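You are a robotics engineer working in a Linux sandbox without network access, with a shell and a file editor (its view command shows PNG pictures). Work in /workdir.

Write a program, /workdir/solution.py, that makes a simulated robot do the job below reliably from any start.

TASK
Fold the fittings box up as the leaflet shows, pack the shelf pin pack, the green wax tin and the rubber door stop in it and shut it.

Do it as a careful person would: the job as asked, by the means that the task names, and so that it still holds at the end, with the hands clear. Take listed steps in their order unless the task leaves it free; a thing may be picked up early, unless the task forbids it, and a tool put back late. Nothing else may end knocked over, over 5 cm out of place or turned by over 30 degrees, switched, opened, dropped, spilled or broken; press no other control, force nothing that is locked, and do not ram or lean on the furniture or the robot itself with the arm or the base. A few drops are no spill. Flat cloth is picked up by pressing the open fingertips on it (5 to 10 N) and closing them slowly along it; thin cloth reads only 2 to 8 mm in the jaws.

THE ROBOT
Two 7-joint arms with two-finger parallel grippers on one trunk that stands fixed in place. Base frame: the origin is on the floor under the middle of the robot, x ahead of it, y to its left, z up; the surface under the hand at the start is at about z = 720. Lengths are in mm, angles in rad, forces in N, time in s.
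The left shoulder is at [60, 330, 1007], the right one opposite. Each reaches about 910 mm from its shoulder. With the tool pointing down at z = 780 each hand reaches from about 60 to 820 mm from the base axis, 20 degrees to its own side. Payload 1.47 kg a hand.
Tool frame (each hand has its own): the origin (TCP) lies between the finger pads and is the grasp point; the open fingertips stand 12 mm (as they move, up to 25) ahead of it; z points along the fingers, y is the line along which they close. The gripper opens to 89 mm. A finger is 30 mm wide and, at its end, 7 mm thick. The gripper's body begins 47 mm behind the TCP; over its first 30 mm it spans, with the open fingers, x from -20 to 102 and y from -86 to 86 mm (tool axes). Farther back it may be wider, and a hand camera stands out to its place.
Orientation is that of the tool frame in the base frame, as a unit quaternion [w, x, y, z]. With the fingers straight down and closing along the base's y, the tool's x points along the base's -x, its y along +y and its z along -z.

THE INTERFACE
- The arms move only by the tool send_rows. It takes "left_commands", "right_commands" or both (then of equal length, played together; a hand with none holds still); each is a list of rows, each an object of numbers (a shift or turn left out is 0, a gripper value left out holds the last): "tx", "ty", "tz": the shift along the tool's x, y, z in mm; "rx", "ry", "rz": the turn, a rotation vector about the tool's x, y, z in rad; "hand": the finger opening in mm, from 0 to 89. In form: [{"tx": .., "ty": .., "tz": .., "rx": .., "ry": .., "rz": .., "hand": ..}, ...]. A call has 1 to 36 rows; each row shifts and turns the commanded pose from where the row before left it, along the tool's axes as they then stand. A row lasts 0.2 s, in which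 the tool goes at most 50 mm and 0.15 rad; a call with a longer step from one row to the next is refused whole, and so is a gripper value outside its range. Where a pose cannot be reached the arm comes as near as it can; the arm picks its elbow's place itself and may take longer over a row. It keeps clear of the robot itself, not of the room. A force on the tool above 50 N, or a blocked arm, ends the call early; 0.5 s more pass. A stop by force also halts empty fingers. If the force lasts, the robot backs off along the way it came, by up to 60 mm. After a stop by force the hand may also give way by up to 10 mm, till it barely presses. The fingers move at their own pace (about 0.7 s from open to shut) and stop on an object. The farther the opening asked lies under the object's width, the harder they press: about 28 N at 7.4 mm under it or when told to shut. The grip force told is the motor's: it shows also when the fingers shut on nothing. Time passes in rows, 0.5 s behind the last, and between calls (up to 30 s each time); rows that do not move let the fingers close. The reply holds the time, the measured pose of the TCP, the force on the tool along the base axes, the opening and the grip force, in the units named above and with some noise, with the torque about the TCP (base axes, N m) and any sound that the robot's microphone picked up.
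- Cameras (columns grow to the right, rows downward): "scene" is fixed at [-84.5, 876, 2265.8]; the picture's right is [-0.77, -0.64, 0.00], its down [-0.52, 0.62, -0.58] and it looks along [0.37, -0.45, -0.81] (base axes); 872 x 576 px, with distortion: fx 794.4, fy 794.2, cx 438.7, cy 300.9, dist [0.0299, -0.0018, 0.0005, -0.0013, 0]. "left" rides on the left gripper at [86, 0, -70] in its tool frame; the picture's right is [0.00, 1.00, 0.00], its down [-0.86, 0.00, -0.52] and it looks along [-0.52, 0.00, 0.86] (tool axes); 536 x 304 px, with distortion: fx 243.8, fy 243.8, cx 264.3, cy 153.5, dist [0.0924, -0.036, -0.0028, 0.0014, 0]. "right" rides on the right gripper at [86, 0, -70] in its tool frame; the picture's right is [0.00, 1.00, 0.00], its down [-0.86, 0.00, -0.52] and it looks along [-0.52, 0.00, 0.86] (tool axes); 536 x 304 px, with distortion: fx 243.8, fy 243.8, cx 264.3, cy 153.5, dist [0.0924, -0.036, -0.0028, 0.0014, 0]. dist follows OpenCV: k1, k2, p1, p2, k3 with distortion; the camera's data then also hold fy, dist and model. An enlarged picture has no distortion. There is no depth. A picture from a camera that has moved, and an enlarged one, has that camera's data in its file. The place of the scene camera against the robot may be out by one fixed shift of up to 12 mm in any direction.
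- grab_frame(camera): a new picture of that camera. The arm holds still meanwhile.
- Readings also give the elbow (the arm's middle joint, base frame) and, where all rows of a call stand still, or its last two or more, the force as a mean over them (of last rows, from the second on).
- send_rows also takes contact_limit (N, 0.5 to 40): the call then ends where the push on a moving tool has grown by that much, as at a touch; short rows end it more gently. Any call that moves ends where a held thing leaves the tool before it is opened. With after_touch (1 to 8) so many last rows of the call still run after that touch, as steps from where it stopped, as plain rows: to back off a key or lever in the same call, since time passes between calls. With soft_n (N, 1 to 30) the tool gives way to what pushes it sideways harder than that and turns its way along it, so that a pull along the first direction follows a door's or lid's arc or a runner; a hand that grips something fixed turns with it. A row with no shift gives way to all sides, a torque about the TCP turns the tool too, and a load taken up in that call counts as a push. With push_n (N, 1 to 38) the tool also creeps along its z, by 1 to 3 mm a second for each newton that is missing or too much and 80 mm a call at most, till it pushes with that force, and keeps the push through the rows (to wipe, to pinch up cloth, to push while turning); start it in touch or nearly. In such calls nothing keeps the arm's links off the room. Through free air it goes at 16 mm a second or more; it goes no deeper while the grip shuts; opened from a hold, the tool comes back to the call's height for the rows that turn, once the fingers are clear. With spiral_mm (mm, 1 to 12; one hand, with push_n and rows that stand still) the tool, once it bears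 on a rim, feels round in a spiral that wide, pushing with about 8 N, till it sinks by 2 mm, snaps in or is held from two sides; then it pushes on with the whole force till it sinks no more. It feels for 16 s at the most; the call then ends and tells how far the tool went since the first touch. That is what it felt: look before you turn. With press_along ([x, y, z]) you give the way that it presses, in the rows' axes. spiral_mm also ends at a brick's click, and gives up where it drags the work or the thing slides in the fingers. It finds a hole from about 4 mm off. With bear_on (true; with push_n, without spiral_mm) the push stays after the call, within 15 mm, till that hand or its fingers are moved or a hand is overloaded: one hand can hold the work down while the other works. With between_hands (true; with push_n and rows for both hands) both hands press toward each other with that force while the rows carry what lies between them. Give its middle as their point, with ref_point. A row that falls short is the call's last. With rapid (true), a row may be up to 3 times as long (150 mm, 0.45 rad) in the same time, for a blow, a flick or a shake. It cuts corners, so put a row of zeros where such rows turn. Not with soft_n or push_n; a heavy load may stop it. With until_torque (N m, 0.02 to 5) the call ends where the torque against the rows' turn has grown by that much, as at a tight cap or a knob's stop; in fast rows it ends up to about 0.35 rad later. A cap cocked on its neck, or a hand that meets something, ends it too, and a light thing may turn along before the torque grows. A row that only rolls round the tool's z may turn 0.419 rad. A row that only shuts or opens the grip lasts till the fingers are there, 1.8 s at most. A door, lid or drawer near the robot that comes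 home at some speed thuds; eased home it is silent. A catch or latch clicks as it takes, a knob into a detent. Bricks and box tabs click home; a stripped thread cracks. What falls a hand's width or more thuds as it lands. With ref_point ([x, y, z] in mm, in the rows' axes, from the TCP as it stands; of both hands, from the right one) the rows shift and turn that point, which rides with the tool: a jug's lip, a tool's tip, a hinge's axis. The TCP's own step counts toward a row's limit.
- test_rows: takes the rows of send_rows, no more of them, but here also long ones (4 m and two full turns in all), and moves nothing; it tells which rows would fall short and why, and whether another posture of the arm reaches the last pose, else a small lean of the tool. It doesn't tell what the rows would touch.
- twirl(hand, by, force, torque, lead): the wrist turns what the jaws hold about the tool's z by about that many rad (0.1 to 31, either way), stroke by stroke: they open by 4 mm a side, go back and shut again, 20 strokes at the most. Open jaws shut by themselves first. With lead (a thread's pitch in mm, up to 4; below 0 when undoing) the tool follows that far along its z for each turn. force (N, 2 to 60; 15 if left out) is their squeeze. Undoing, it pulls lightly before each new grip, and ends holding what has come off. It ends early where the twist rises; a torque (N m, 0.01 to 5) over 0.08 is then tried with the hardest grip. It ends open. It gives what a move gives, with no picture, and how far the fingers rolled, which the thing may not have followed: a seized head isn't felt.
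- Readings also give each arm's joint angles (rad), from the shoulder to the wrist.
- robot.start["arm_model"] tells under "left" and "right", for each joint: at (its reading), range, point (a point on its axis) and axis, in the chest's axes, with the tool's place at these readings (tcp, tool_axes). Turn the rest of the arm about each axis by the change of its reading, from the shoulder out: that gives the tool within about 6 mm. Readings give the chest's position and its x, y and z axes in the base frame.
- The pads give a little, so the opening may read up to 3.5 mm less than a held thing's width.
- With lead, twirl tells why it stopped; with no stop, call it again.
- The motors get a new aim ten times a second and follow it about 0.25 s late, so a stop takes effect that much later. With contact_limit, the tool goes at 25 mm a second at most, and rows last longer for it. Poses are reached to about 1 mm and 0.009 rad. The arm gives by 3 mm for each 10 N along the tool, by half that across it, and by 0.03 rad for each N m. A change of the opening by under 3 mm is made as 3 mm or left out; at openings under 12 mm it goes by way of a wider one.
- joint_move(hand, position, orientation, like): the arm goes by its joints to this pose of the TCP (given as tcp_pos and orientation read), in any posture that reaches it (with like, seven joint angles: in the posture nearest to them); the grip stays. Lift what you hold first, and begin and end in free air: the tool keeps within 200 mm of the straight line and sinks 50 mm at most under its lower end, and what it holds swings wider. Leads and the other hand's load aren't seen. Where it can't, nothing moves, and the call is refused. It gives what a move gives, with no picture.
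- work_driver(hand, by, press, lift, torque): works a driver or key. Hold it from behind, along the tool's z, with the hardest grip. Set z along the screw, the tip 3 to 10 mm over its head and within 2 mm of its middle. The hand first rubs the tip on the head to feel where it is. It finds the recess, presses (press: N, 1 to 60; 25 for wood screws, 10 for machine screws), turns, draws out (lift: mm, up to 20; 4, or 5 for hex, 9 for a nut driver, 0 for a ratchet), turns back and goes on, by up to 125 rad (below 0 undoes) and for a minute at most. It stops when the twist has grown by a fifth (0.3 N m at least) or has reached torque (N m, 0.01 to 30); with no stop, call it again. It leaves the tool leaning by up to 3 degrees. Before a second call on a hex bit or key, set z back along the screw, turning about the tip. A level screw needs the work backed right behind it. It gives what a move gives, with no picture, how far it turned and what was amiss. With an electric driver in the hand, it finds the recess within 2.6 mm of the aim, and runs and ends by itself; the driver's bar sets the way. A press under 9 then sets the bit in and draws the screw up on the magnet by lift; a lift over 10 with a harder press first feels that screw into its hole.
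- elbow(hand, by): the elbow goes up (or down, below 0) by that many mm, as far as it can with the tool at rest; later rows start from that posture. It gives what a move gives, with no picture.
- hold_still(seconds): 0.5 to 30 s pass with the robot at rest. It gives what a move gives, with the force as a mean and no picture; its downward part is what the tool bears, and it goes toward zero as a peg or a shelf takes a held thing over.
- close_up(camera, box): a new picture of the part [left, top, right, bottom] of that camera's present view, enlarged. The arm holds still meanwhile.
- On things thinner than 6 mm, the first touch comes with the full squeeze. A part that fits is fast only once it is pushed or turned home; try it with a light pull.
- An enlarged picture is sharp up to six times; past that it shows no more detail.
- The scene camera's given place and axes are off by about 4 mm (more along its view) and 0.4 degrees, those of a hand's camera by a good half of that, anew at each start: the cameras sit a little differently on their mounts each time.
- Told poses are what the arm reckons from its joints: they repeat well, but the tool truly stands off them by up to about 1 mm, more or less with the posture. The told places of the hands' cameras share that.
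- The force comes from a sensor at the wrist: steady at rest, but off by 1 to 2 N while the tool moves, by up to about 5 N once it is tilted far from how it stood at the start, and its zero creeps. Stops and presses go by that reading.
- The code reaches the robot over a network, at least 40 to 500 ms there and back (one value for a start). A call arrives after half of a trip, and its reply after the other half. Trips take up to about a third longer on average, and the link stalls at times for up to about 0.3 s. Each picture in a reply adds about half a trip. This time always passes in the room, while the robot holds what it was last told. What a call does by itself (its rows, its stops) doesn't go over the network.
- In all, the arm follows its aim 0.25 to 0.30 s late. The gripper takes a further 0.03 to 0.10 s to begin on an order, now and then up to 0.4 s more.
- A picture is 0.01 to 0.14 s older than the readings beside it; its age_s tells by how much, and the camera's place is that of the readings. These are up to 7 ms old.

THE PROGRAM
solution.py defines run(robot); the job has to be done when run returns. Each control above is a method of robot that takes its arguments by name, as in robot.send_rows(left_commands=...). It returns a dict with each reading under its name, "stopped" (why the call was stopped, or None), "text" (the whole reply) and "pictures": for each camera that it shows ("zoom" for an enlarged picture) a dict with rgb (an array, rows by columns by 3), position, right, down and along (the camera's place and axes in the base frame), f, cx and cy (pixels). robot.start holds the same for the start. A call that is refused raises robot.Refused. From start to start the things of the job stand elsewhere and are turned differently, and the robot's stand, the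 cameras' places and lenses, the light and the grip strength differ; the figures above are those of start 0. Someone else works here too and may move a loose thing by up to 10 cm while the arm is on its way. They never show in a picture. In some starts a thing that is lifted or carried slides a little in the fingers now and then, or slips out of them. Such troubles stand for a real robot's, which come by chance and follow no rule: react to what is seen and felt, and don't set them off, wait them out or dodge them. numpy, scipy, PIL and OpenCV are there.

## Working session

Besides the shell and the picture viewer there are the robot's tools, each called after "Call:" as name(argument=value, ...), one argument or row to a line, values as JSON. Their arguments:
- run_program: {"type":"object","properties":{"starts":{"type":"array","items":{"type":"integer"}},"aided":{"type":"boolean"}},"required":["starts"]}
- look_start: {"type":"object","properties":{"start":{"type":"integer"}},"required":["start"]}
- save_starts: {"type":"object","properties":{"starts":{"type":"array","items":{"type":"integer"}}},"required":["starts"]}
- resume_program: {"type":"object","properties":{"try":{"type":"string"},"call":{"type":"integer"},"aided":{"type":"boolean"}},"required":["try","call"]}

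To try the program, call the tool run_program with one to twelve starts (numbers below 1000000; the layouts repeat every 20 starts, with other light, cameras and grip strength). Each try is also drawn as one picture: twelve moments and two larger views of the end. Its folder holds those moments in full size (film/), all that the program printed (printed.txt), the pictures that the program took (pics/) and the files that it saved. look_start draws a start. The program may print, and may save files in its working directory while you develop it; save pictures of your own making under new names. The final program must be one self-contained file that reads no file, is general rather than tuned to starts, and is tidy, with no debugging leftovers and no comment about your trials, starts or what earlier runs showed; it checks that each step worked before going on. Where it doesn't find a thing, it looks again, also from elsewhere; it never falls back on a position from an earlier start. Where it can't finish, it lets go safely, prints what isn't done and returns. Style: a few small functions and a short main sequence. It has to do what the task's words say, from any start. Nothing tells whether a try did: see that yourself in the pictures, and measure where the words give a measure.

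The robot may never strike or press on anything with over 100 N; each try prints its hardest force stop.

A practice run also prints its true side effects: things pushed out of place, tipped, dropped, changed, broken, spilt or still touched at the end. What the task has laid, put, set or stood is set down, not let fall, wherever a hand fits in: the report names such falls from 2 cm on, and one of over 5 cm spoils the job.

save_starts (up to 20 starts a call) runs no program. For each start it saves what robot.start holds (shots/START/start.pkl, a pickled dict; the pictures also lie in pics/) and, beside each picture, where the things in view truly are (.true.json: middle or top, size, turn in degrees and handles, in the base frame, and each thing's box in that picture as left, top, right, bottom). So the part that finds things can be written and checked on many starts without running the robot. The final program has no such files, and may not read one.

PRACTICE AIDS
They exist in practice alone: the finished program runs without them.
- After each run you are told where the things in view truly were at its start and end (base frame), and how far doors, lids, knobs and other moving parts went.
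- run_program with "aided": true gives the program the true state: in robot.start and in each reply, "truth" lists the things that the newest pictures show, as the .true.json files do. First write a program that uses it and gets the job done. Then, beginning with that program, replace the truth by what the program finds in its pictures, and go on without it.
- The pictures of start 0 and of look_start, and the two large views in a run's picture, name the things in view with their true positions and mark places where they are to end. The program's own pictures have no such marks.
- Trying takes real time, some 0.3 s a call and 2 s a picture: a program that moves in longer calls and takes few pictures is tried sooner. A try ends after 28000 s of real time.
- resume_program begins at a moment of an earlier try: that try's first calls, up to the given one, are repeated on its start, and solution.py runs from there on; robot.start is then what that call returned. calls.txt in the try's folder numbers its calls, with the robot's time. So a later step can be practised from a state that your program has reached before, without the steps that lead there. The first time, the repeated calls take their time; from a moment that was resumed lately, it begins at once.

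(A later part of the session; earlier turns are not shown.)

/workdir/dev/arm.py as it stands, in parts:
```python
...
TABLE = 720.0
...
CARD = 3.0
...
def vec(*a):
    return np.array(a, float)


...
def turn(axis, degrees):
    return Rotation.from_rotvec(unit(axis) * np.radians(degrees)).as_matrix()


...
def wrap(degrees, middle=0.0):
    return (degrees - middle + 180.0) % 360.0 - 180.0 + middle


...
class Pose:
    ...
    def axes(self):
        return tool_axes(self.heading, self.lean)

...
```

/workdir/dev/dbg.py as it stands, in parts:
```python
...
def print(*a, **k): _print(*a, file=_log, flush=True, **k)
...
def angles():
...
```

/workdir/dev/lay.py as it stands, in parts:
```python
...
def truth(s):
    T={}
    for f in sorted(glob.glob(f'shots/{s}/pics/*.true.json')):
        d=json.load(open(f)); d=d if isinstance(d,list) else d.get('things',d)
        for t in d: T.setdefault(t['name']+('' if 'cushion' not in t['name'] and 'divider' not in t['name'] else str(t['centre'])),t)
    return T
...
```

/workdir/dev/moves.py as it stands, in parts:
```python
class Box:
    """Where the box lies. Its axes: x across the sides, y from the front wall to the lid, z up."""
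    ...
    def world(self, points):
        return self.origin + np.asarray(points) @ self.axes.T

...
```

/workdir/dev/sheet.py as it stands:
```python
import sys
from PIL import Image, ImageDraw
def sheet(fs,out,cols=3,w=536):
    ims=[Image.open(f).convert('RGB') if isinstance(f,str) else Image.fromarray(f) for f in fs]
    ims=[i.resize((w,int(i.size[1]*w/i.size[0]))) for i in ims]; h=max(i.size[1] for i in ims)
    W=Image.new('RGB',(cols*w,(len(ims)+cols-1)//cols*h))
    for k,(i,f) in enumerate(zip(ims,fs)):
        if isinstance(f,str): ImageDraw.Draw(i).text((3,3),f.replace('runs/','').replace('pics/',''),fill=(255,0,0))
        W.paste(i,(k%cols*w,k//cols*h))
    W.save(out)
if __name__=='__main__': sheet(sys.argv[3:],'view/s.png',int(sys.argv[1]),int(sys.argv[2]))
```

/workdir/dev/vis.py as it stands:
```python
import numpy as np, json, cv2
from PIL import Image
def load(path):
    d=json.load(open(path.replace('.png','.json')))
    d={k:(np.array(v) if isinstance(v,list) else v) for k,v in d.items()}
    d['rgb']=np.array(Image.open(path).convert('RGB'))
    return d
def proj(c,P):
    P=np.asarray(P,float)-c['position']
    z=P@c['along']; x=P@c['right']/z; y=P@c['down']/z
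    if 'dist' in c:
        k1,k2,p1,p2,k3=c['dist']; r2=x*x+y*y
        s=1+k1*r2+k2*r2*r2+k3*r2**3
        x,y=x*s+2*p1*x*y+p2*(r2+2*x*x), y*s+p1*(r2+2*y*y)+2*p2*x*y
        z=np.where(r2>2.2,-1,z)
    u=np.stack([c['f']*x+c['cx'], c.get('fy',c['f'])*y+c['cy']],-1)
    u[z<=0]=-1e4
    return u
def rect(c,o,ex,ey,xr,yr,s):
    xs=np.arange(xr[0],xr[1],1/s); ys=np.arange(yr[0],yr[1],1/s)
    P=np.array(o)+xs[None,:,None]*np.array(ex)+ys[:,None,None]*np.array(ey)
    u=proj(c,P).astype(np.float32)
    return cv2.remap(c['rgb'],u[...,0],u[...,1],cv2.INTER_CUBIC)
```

View /workdir/view/s.png

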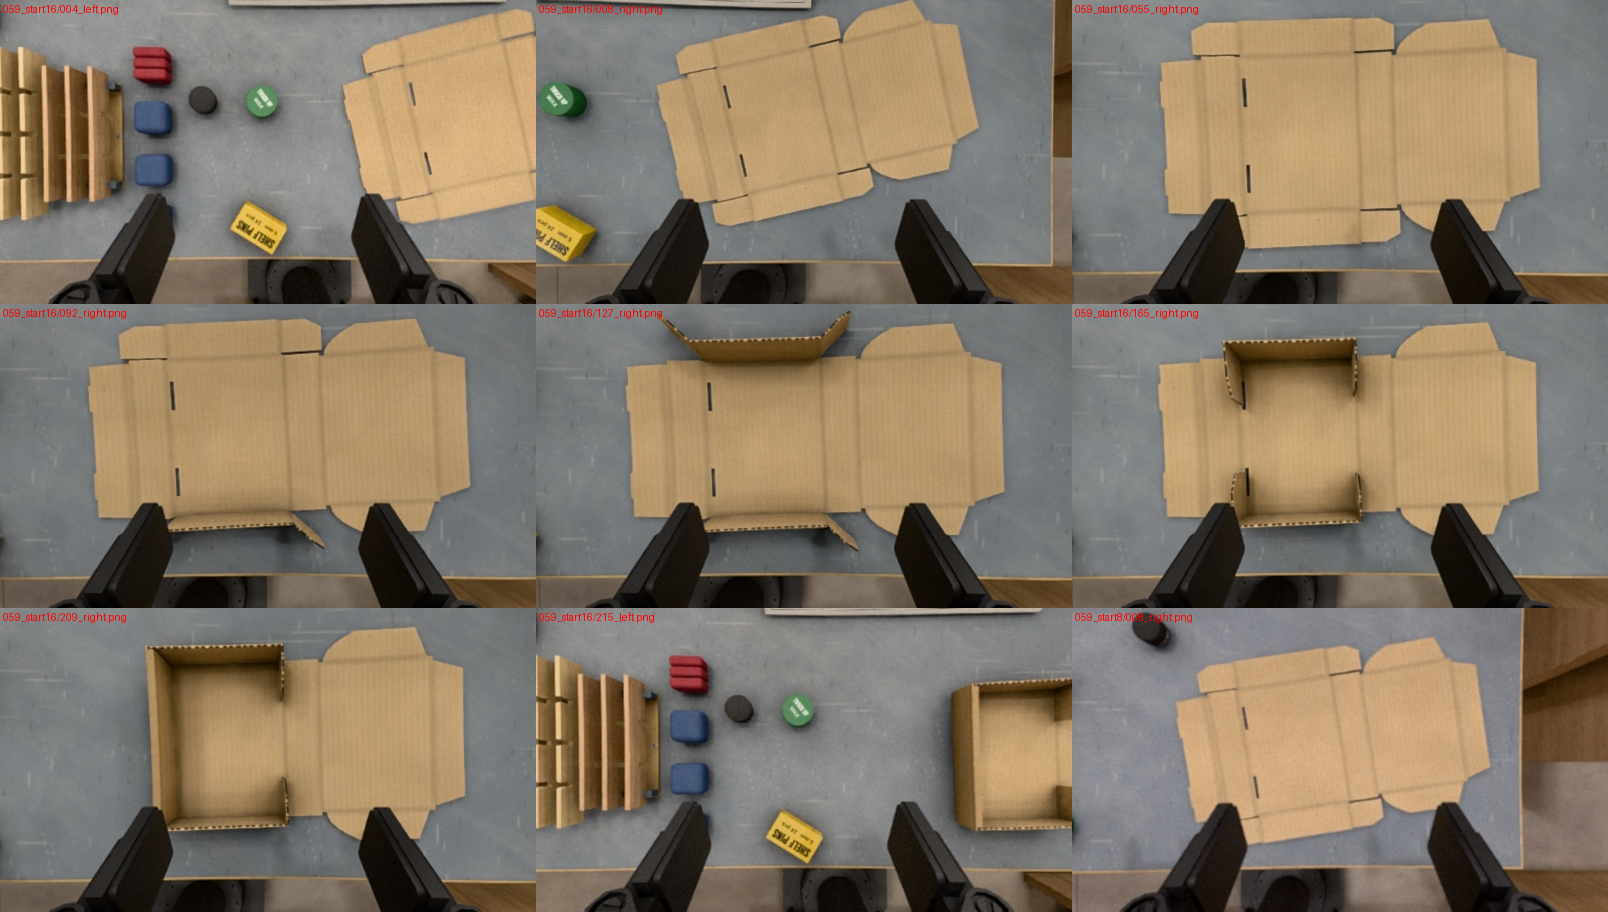

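```bash
cd /workdir && cat > dev/col.py <<'EOF'
import sys; sys.path.insert(0,'dev')
from vis import *; from lay import truth
from collections import defaultdict
S=defaultdict(list)
for s in range(20):
    T=truth(s)
    for cam in ('left','right'):
        import glob
        f=glob.glob(f'shots/{s}/pics/*{cam}.png')[0]; c=load(f); rgb=cv2.GaussianBlur(c['rgb'].astype(np.float32),(0,0),1)+1
        warm=np.log(rgb[...,0]/rgb[...,2]); br=rgb.mean(2)
        # table samples
        g=np.array([[x,y,720] for x in range(400,720,15) for y in range(-400,200,15)],float); u=proj(c,g).round().astype(int)
        ok=(u[:,0]>=0)&(u[:,0]<536)&(u[:,1]>=0)&(u[:,1]<190); u=u[ok]
        if len(u)<30: continue
        p=rgb[u[:,1],u[:,0]]; w=warm[u[:,1],u[:,0]]
        tab=np.median(p[w<np.percentile(w,10)+0.15],0)
        S['table'].append([*tab,np.log(tab[0]/tab[2])])
        for n,t in T.items():
            if 'fittings box ' in n: continue
            P=np.array(t['centre'],float); P[2]+=t.get('size',[0,0,0])[2]/2
            u=proj(c,P[None]+np.array([[dx,dy,0] for dx in range(-12,13,4) for dy in range(-12,13,4)])).round().astype(int)
            if not((u[:,0]>=0)&(u[:,0]<536)&(u[:,1]>=0)&(u[:,1]<190)).all(): continue
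            q=np.median(rgb[u[:,1],u[:,0]],0)/tab
            S[n.split('[')[0]].append([q.mean(),np.log(q[0]/q[2]),np.log(q[1]/q[0]),np.log(q[1]/q[2])])
np.set_printoptions(precision=2,suppress=True,linewidth=200)
for n,v in S.items():
    v=np.array(v); print(f'{n:20s}',len(v),'min',v.min(0),'med',np.median(v,0),'max',v.max(0))
EOF
python3 dev/col.py; python3 dev/sheet.py 5 320 shots/{0,1,2,3,4,5,6,7,8,9,10,11,12,13,14,15,16,17,18,19}/pics/*left.png
```

```text
table                40 min [109.53 119.43 118.53  -0.26] med [142.32 145.78 148.07  -0.05] max [188.06 200.72 217.95   0.05]
shelf pin pack       24 min [ 1.02  0.27 -0.23  0.21] med [ 1.15  0.83 -0.18  0.64] max [ 1.37  1.23 -0.07  1.  ]
green wax tin        26 min [ 0.82 -0.01  0.23  0.23] med [0.94 0.01 0.28 0.29] max [1.06 0.03 0.39 0.38]
rubber door stop     20 min [ 0.34  0.07 -0.11  0.01] med [ 0.41  0.17 -0.09  0.07] max [ 0.47  0.26 -0.04  0.16]
short divider        27 min [ 0.4   0.59 -0.43  0.33] med [ 0.51  0.85 -0.32  0.52] max [ 0.8   1.43 -0.24  1.02]
watch cushion        52 min [ 0.59 -0.59  0.17 -0.35] med [ 0.67 -0.5   0.19 -0.31] max [ 0.72 -0.46  0.24 -0.28]
fittings box         33 min [ 1.16  0.5  -0.23  0.3 ] med [ 1.23  0.55 -0.21  0.33] max [ 1.31  0.59 -0.2   0.37]
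ring pad             1 min [ 0.56  1.07 -1.15 -0.08] med [ 0.56  1.07 -1.15 -0.08] max [ 0.56  1.07 -1.15 -0.08]
long divider         4 min [ 0.55  0.84 -0.28  0.56] med [ 0.58  0.88 -0.28  0.6 ] max [ 0.64  0.93 -0.28  0.65]
```

View /workdir/view/s.png

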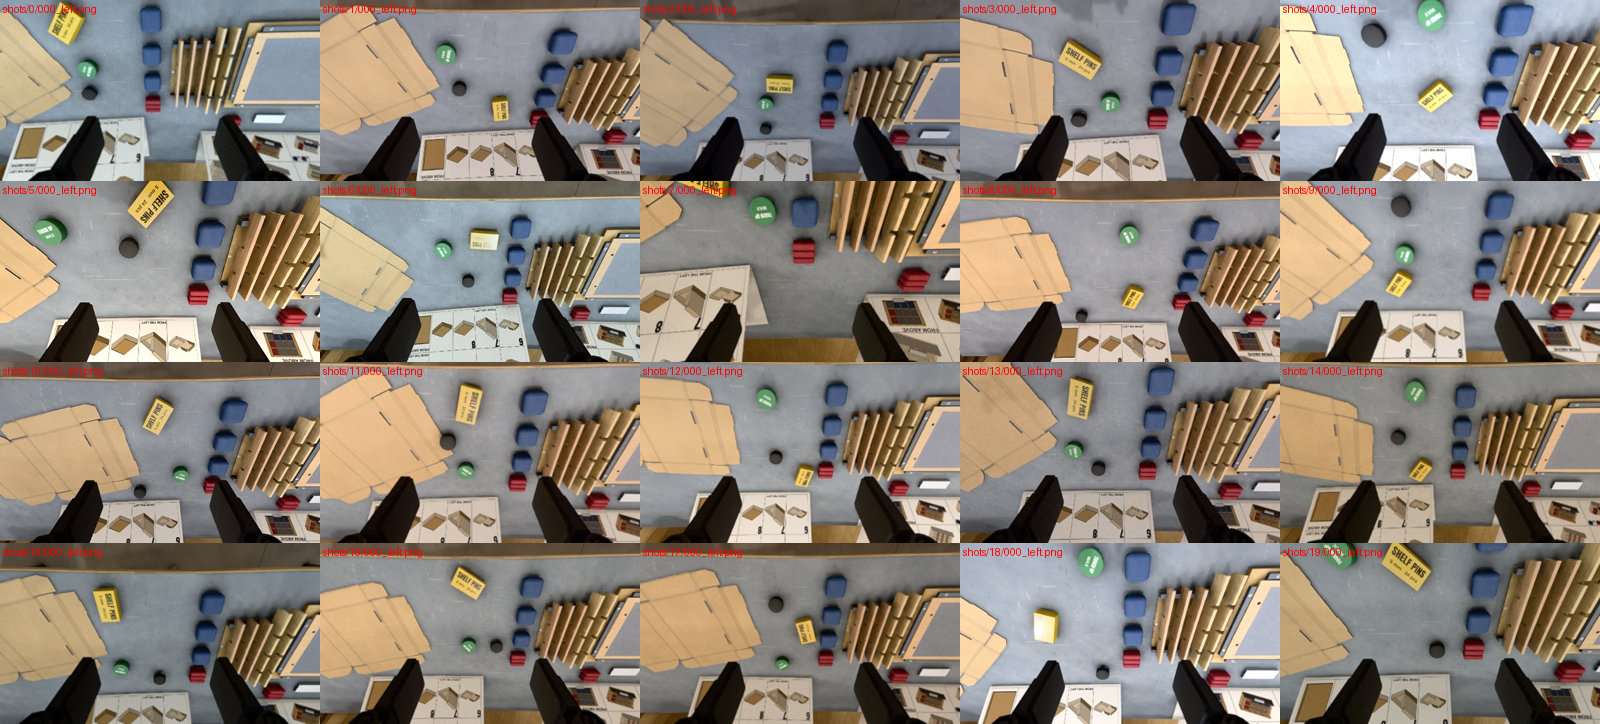

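```bash
cd /workdir && cat > dev/see.py <<'EOF'


def mirrored(outline):
    return [(-x, y) for x, y in outline[1::-1] + outline[:1:-1]]


def strip(half, start, end, half_at_end=None):
    way, far = np.sign(end - start), half_at_end or half
    return [(-way * half, start), (way * half, start), (way * far, end), (-way * far, end)]


# The flat blank: each panel's parent and its outline, anticlockwise, beginning with the crease between the two.
PANELS = {'base': (None, strip(101.5, -76.5, 76.5)),
          'front wall': ('base', strip(101.5, -76.5, -121.5)),
          'wall top': ('front wall', strip(101.5, -121.5, -128.3)),
          'inner wall': ('wall top', strip(96, -128.3, -171.5)),
          'back wall': ('base', strip(101.5, 76.5, 121.2)),
          'lid': ('back wall', strip(98, 121.2, 265)),
          'flap': ('lid', strip(94, 265, 301, 80))}
for SIDE, SHAPE in (('near', list), ('far', mirrored)):
    PANELS.update({
        f'{SIDE} side': ('base', SHAPE([(101.5, 73.5), (101.5, -73.5), (147, -73.5), (147, 73.5)])),
        f'{SIDE} front ear': (f'{SIDE} side', SHAPE([(145, -73.5), (104, -73.5), (104, -131), (135, -131), (145, -110)])),
        f'{SIDE} back ear': (f'{SIDE} side', SHAPE([(103, 73.5), (145, 73.5), (145, 105), (135, 124.5), (103, 124.5)])),
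        f'{SIDE} wing': ('lid', SHAPE([(97, 257), (97, 128), (109, 133), (119, 143), (135, 167), (135, 243)]))})


def panel_corners(folds):
    """The corners of every panel in the box's axes, with the creases bent by these angles."""
    frames, corners = {None: (np.eye(3), np.zeros(3))}, []
    for name, (parent, outline) in PANELS.items():
        flat = np.c_[outline, np.full(len(outline), CARD / 2)]
        bend, (axes, shift) = turn(flat[1] - flat[0], folds.get(name, 0)), frames[parent]
        frames[name] = axes, shift = axes @ bend, shift + axes @ (flat[0] - bend @ flat[0])
        corners.append(np.r_[flat - Z * CARD / 2, flat + Z * CARD / 2] @ axes.T + shift)
    return corners


def draw(shape, bodies):
    """A mask of convex bodies, given by their corners in pixels."""
    mask = np.zeros(shape[:2], np.uint8)
    for corners in bodies:
        cv2.fillConvexPoly(mask, cv2.convexHull(np.int32(np.round(corners * 16))), 1, shift=4)
    return mask


def disc(radius):
    return cv2.getStructuringElement(cv2.MORPH_ELLIPSE, (2 * int(radius) + 1,) * 2)


def ramp(value, no, yes):
    return np.clip((value - no) / (yes - no), 0, 1)


CELL = 2.0
GRID = np.stack(np.meshgrid(np.arange(300, 900, CELL), np.arange(-650, 520, CELL)), -1)    # a plan of the table


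def cells(points):
    return (np.asarray(points)[..., :2] - GRID[0, 0]) / CELL


class View:
    """A hand camera's picture, and for each sort of thing a layer that tells where it shows (0 to 1)."""

    def __init__(self, picture):
        self.position, self.axes = vec(*picture['position']), np.array([picture[k] for k in ('right', 'down', 'along')])
        lens = np.array([[picture['f'], 0, picture['cx']], [0, picture['fy'], picture['cy']], [0, 0, 1]])
        self.lens = np.diag([2, 2, 1]) @ lens
        size = 2 * picture['rgb'].shape[1], 2 * picture['rgb'].shape[0]
        maps = cv2.initUndistortRectifyMap(lens, vec(*picture['dist']), None, self.lens, size, cv2.CV_32F)
        rgb = cv2.GaussianBlur(cv2.remap(np.float32(picture['rgb']), *maps, cv2.INTER_LINEAR), (0, 0), 1.2) + 2
        warm, lit = np.log(rgb[..., 0] / rgb[..., 2]), rgb.min(2) > 60
        table = np.median(rgb[lit & (warm < np.percentile(warm[lit], 20) + 0.1)], 0)
        red, green, blue = np.moveaxis(np.log(rgb / table), 2, 0)
        warm, yellow, bright = red - blue, green - 0.6 * red - 0.4 * blue, (red + green + blue) / 3
        _, blobs = cv2.connectedComponents(np.uint8((rgb / table).max(2) < 0.45))
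        fingers = np.isin(blobs, blobs[-1][blobs[-1] > 0]) | (rgb.max(2) < 2.5)
        self.seen = np.float32(1 - cv2.dilate(np.uint8(fingers), disc(4)))
        self.layers = {
            'card': ramp(warm, 0.1, 0.45),
            'table': ramp(abs(warm), 0.25, 0.15) * ramp(abs(yellow), 0.12, 0.08) * ramp(abs(bright + 0.1), 0.45, 0.35),
            'yellow': ramp(yellow, 0.03, 0.09) * ramp(warm, 0.1, 0.25),
            'green': ramp(yellow, 0.08, 0.18) * ramp(warm, 0.3, 0.15),
            'black': ramp(bright, -0.35, -0.65) * ramp(abs(warm - 0.15), 0.5, 0.3) * ramp(yellow, 0.2, 0.1)}

    def pixels(self, points):
        rays = (points - self.position) @ self.axes.T @ self.lens.T
        return rays[..., :2] / np.maximum(rays[..., 2:], 1)

    def evidence(self, layer):
        """1 where the layer shows, -1 where it does not, 0 where the view is blocked."""
        return np.float32((2 * self.layers[layer] - 1) * self.seen)

    def plan(self, layer, height=0.0):
        """The evidence laid out on the grid, for things at that height."""
        pixels = self.pixels(np.dstack([GRID, np.full(GRID.shape[:2], TABLE + height)]))
        return cv2.remap(self.evidence(layer), np.float32(np.clip(pixels, -9, 9999)), None, cv2.INTER_LINEAR)


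def match(plan, bodies, yaws, blur=2.0):
    """Where on a plan a shape stands out best from its surroundings: (score up to 1, x, y, yaw)."""
    reach = int(max(np.linalg.norm(body[:, :2], axis=1).max() for body in bodies) / CELL) + 12
    found = []
    for yaw in yaws:
        inside = draw((2 * reach + 1,) * 2, [(body @ turn(Z, yaw).T)[:, :2] / CELL + reach for body in bodies])
        around = cv2.dilate(inside, disc(10)) - cv2.dilate(inside, disc(2))
        scores = cv2.filter2D(plan, -1, np.float32(inside / inside.sum() - around / around.sum()) / 2, borderType=cv2.BORDER_CONSTANT)
        _, score, _, (column, row) = cv2.minMaxLoc(cv2.GaussianBlur(scores, (0, 0), blur))
        found.append((score, *GRID[row, column], yaw))
    return max(found)


def fit_box(view, yaws, folds, loose):
    """Find the box by its silhouette. Returns it, its creases with the loose ones as measured, and how well it matched."""
    evidence = view.evidence('card')

    def overlap(state):
        box = Box(state['x'], state['y'], state['yaw'])
        mask = draw(evidence.shape, [view.pixels(box.world(corners)) for corners in panel_corners(state)])
        return cv2.mean(evidence, mask)[0] * cv2.countNonZero(mask) - 0.5 * sum(abs(state[name] - folds[name]) for name in loose)

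    def climb(state, scales, steps):
        best = overlap(state)
        for step in steps:
            before = None
            while best != before:
                before = best
                for name, scale in scales.items():
                    for tried in ({**state, name: state[name] + way * scale * step} for way in (1, -1)):
                        if (score := overlap(tried)) > best:
                            best, state = score, tried
        return state

    score, x, y, yaw = match(view.plan('card', CARD), panel_corners(folds), yaws)
    place = {'x': 1, 'y': 1, 'yaw': 0.3}
    state = climb({**folds, 'x': x, 'y': y, 'yaw': yaw}, place, (6, 2))
    for name in loose:
        state = max(({**state, name: folds[name] + by} for by in range(-140, 91, 10)), key=overlap)
    state = climb(state, {**place, **dict.fromkeys(loose, 2)}, (2, 1, 0.4))
    return Box(state['x'], state['y'], state['yaw']), {name: state[name] for name in folds}, score
EOF
cat > dev/off.py <<'EOF'
"""offline helpers"""
import sys,glob,json,re,time; sys.path.insert(0,'dev')
src=''.join(open(f'dev/{f}.py').read() for f in ('arm','moves','see'))
exec(src)
from vis import load
from sheet import sheet
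np.set_printoptions(precision=1,suppress=True,linewidth=200)
NM={'near':'right','far':'left'}
def tname(n):
    n=n.replace('near','right').replace('far','left').replace('wing','lid wing').replace('flap','lid flap'); return 'fittings box '+n
def shots(d):
    ps=sorted(p for p in glob.glob(d+'/pics/*.png') if '/000_' not in p); ts=sorted(glob.glob(d+'/truth_*.json'))
    return [(p,json.load(open(t))) for p,t in zip(ps,ts)]
def tfolds(T): return {n:T.get(tname(n),{}).get('now',0) for n in PANELS if n!='base'}
def overlay(c,v,box,folds):
    im=cv2.undistort(c['rgb'],np.array([[c['f'],0,c['cx']],[0,c['fy'],c['cy']],[0,0,1]]),np.array(c['dist']),None,None)
    im=cv2.resize(im,None,fx=2,fy=2,interpolation=cv2.INTER_CUBIC)
    for k in panel_corners(folds):
        cv2.polylines(im,[cv2.convexHull(np.int32((v.pixels(box.world(k))+0.5)*16))],True,(255,0,0),1,cv2.LINE_AA,4)
    return im
EOF
cat > dev/t1.py <<'EOF'
from off import *
ims=[]
for d in ('runs/059_start16','runs/059_start8'):
  for p,T in shots(d):
    if 'right' not in p: continue
    c=load(p); t0=time.time(); v=View(c); tf=tfolds(T); folds={n:(90 if a>45 else -45 if a<-20 else 0) for n,a in tf.items()}
    loose=[n for n in folds if ('side' in n or 'ear' in n) and folds['front wall']==0]
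    box,f,s=fit_box(v,range(120,241,6),folds,loose); t=T['fittings box']
    print(p[5:],f'{s:.2f} err',box.origin[:2]-t['centre'][:2],f"{wrap(box.yaw-t['yaw']):.1f}",{n:(round(f[n]),round(tf[n])) for n in loose if abs(tf[n])>3 or abs(f[n])>3},f'{time.time()-t0:.1f}s')
    ims.append(overlay(c,v,box,f))
sheet([ims[i] for i in (0,3,4,5)],'view/s.png',2,800)
EOF
python3 dev/t1.py
```

```text
059_start16/pics/008_right.png 0.90 err [-2.  2.] -0.1 {'near side': (15, 0), 'near front ear': (44, 0), 'near back ear': (24, 0)} 0.8s
059_start16/pics/031_right.png 0.82 err [-2.   1.4] -0.5 {'near side': (38, 0), 'near front ear': (4, 0)} 0.7s
059_start16/pics/055_right.png 0.84 err [-1.4  1.4] 0.1 {'near side': (36, 0), 'near front ear': (60, 0), 'near back ear': (9, 0), 'near wing': (5, 0)} 0.8s
059_start16/pics/092_right.png 0.75 err [-2.6  1. ] -0.1 {'near side': (82, 84), 'near front ear': (-11, -43), 'near back ear': (-43, -45), 'far side': (3, 0)} 0.7s
059_start16/pics/127_right.png 0.67 err [-2.  1.] 0.1 {'near side': (81, 84), 'near front ear': (25, -43), 'near back ear': (-44, -45), 'near wing': (4, 0), 'far side': (83, 84), 'far front ear': (-44, -44), 'far back ear': (-44, -44)} 0.7s
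059_start16/pics/165_right.png 0.71 err [-0.8  1.4] -0.2 {'near side': (87, 90), 'near front ear': (18, 91), 'near back ear': (85, 91), 'near wing': (4, 0), 'far side': (88, 88), 'far front ear': (94, 92), 'far back ear': (92, 91)} 0.8s
059_start16/pics/209_right.png 0.64 err [-2.6  1.6] -0.0 {} 0.4s
059_start8/pics/008_right.png 0.87 err [ 1. -1.] 0.5 {'near side': (37, 0), 'near front ear': (6, 0), 'near back ear': (8, 0), 'near wing': (-7, 0), 'far side': (-4, 0)} 0.7s
059_start8/pics/030_right.png 0.82 err [-0.4 -1. ] 0.3 {'near side': (-6, 0), 'near wing': (-4, 0), 'far side': (-4, 0)} 0.7s
059_start8/pics/066_right.png 0.76 err [-1.6  0. ] 0.2 {'near side': (84, 83), 'near front ear': (-179, -39), 'near back ear': (-43, -44), 'near wing': (-6, 0)} 0.7s
059_start8/pics/106_right.png 0.66 err [-0.4  0.2] 0.4 {'near side': (82, 83), 'near front ear': (-45, -39), 'near back ear': (-44, -44), 'near wing': (-4, 0), 'far side': (85, 83), 'far front ear': (-43, -44), 'far back ear': (-45, -44)} 0.7s
```

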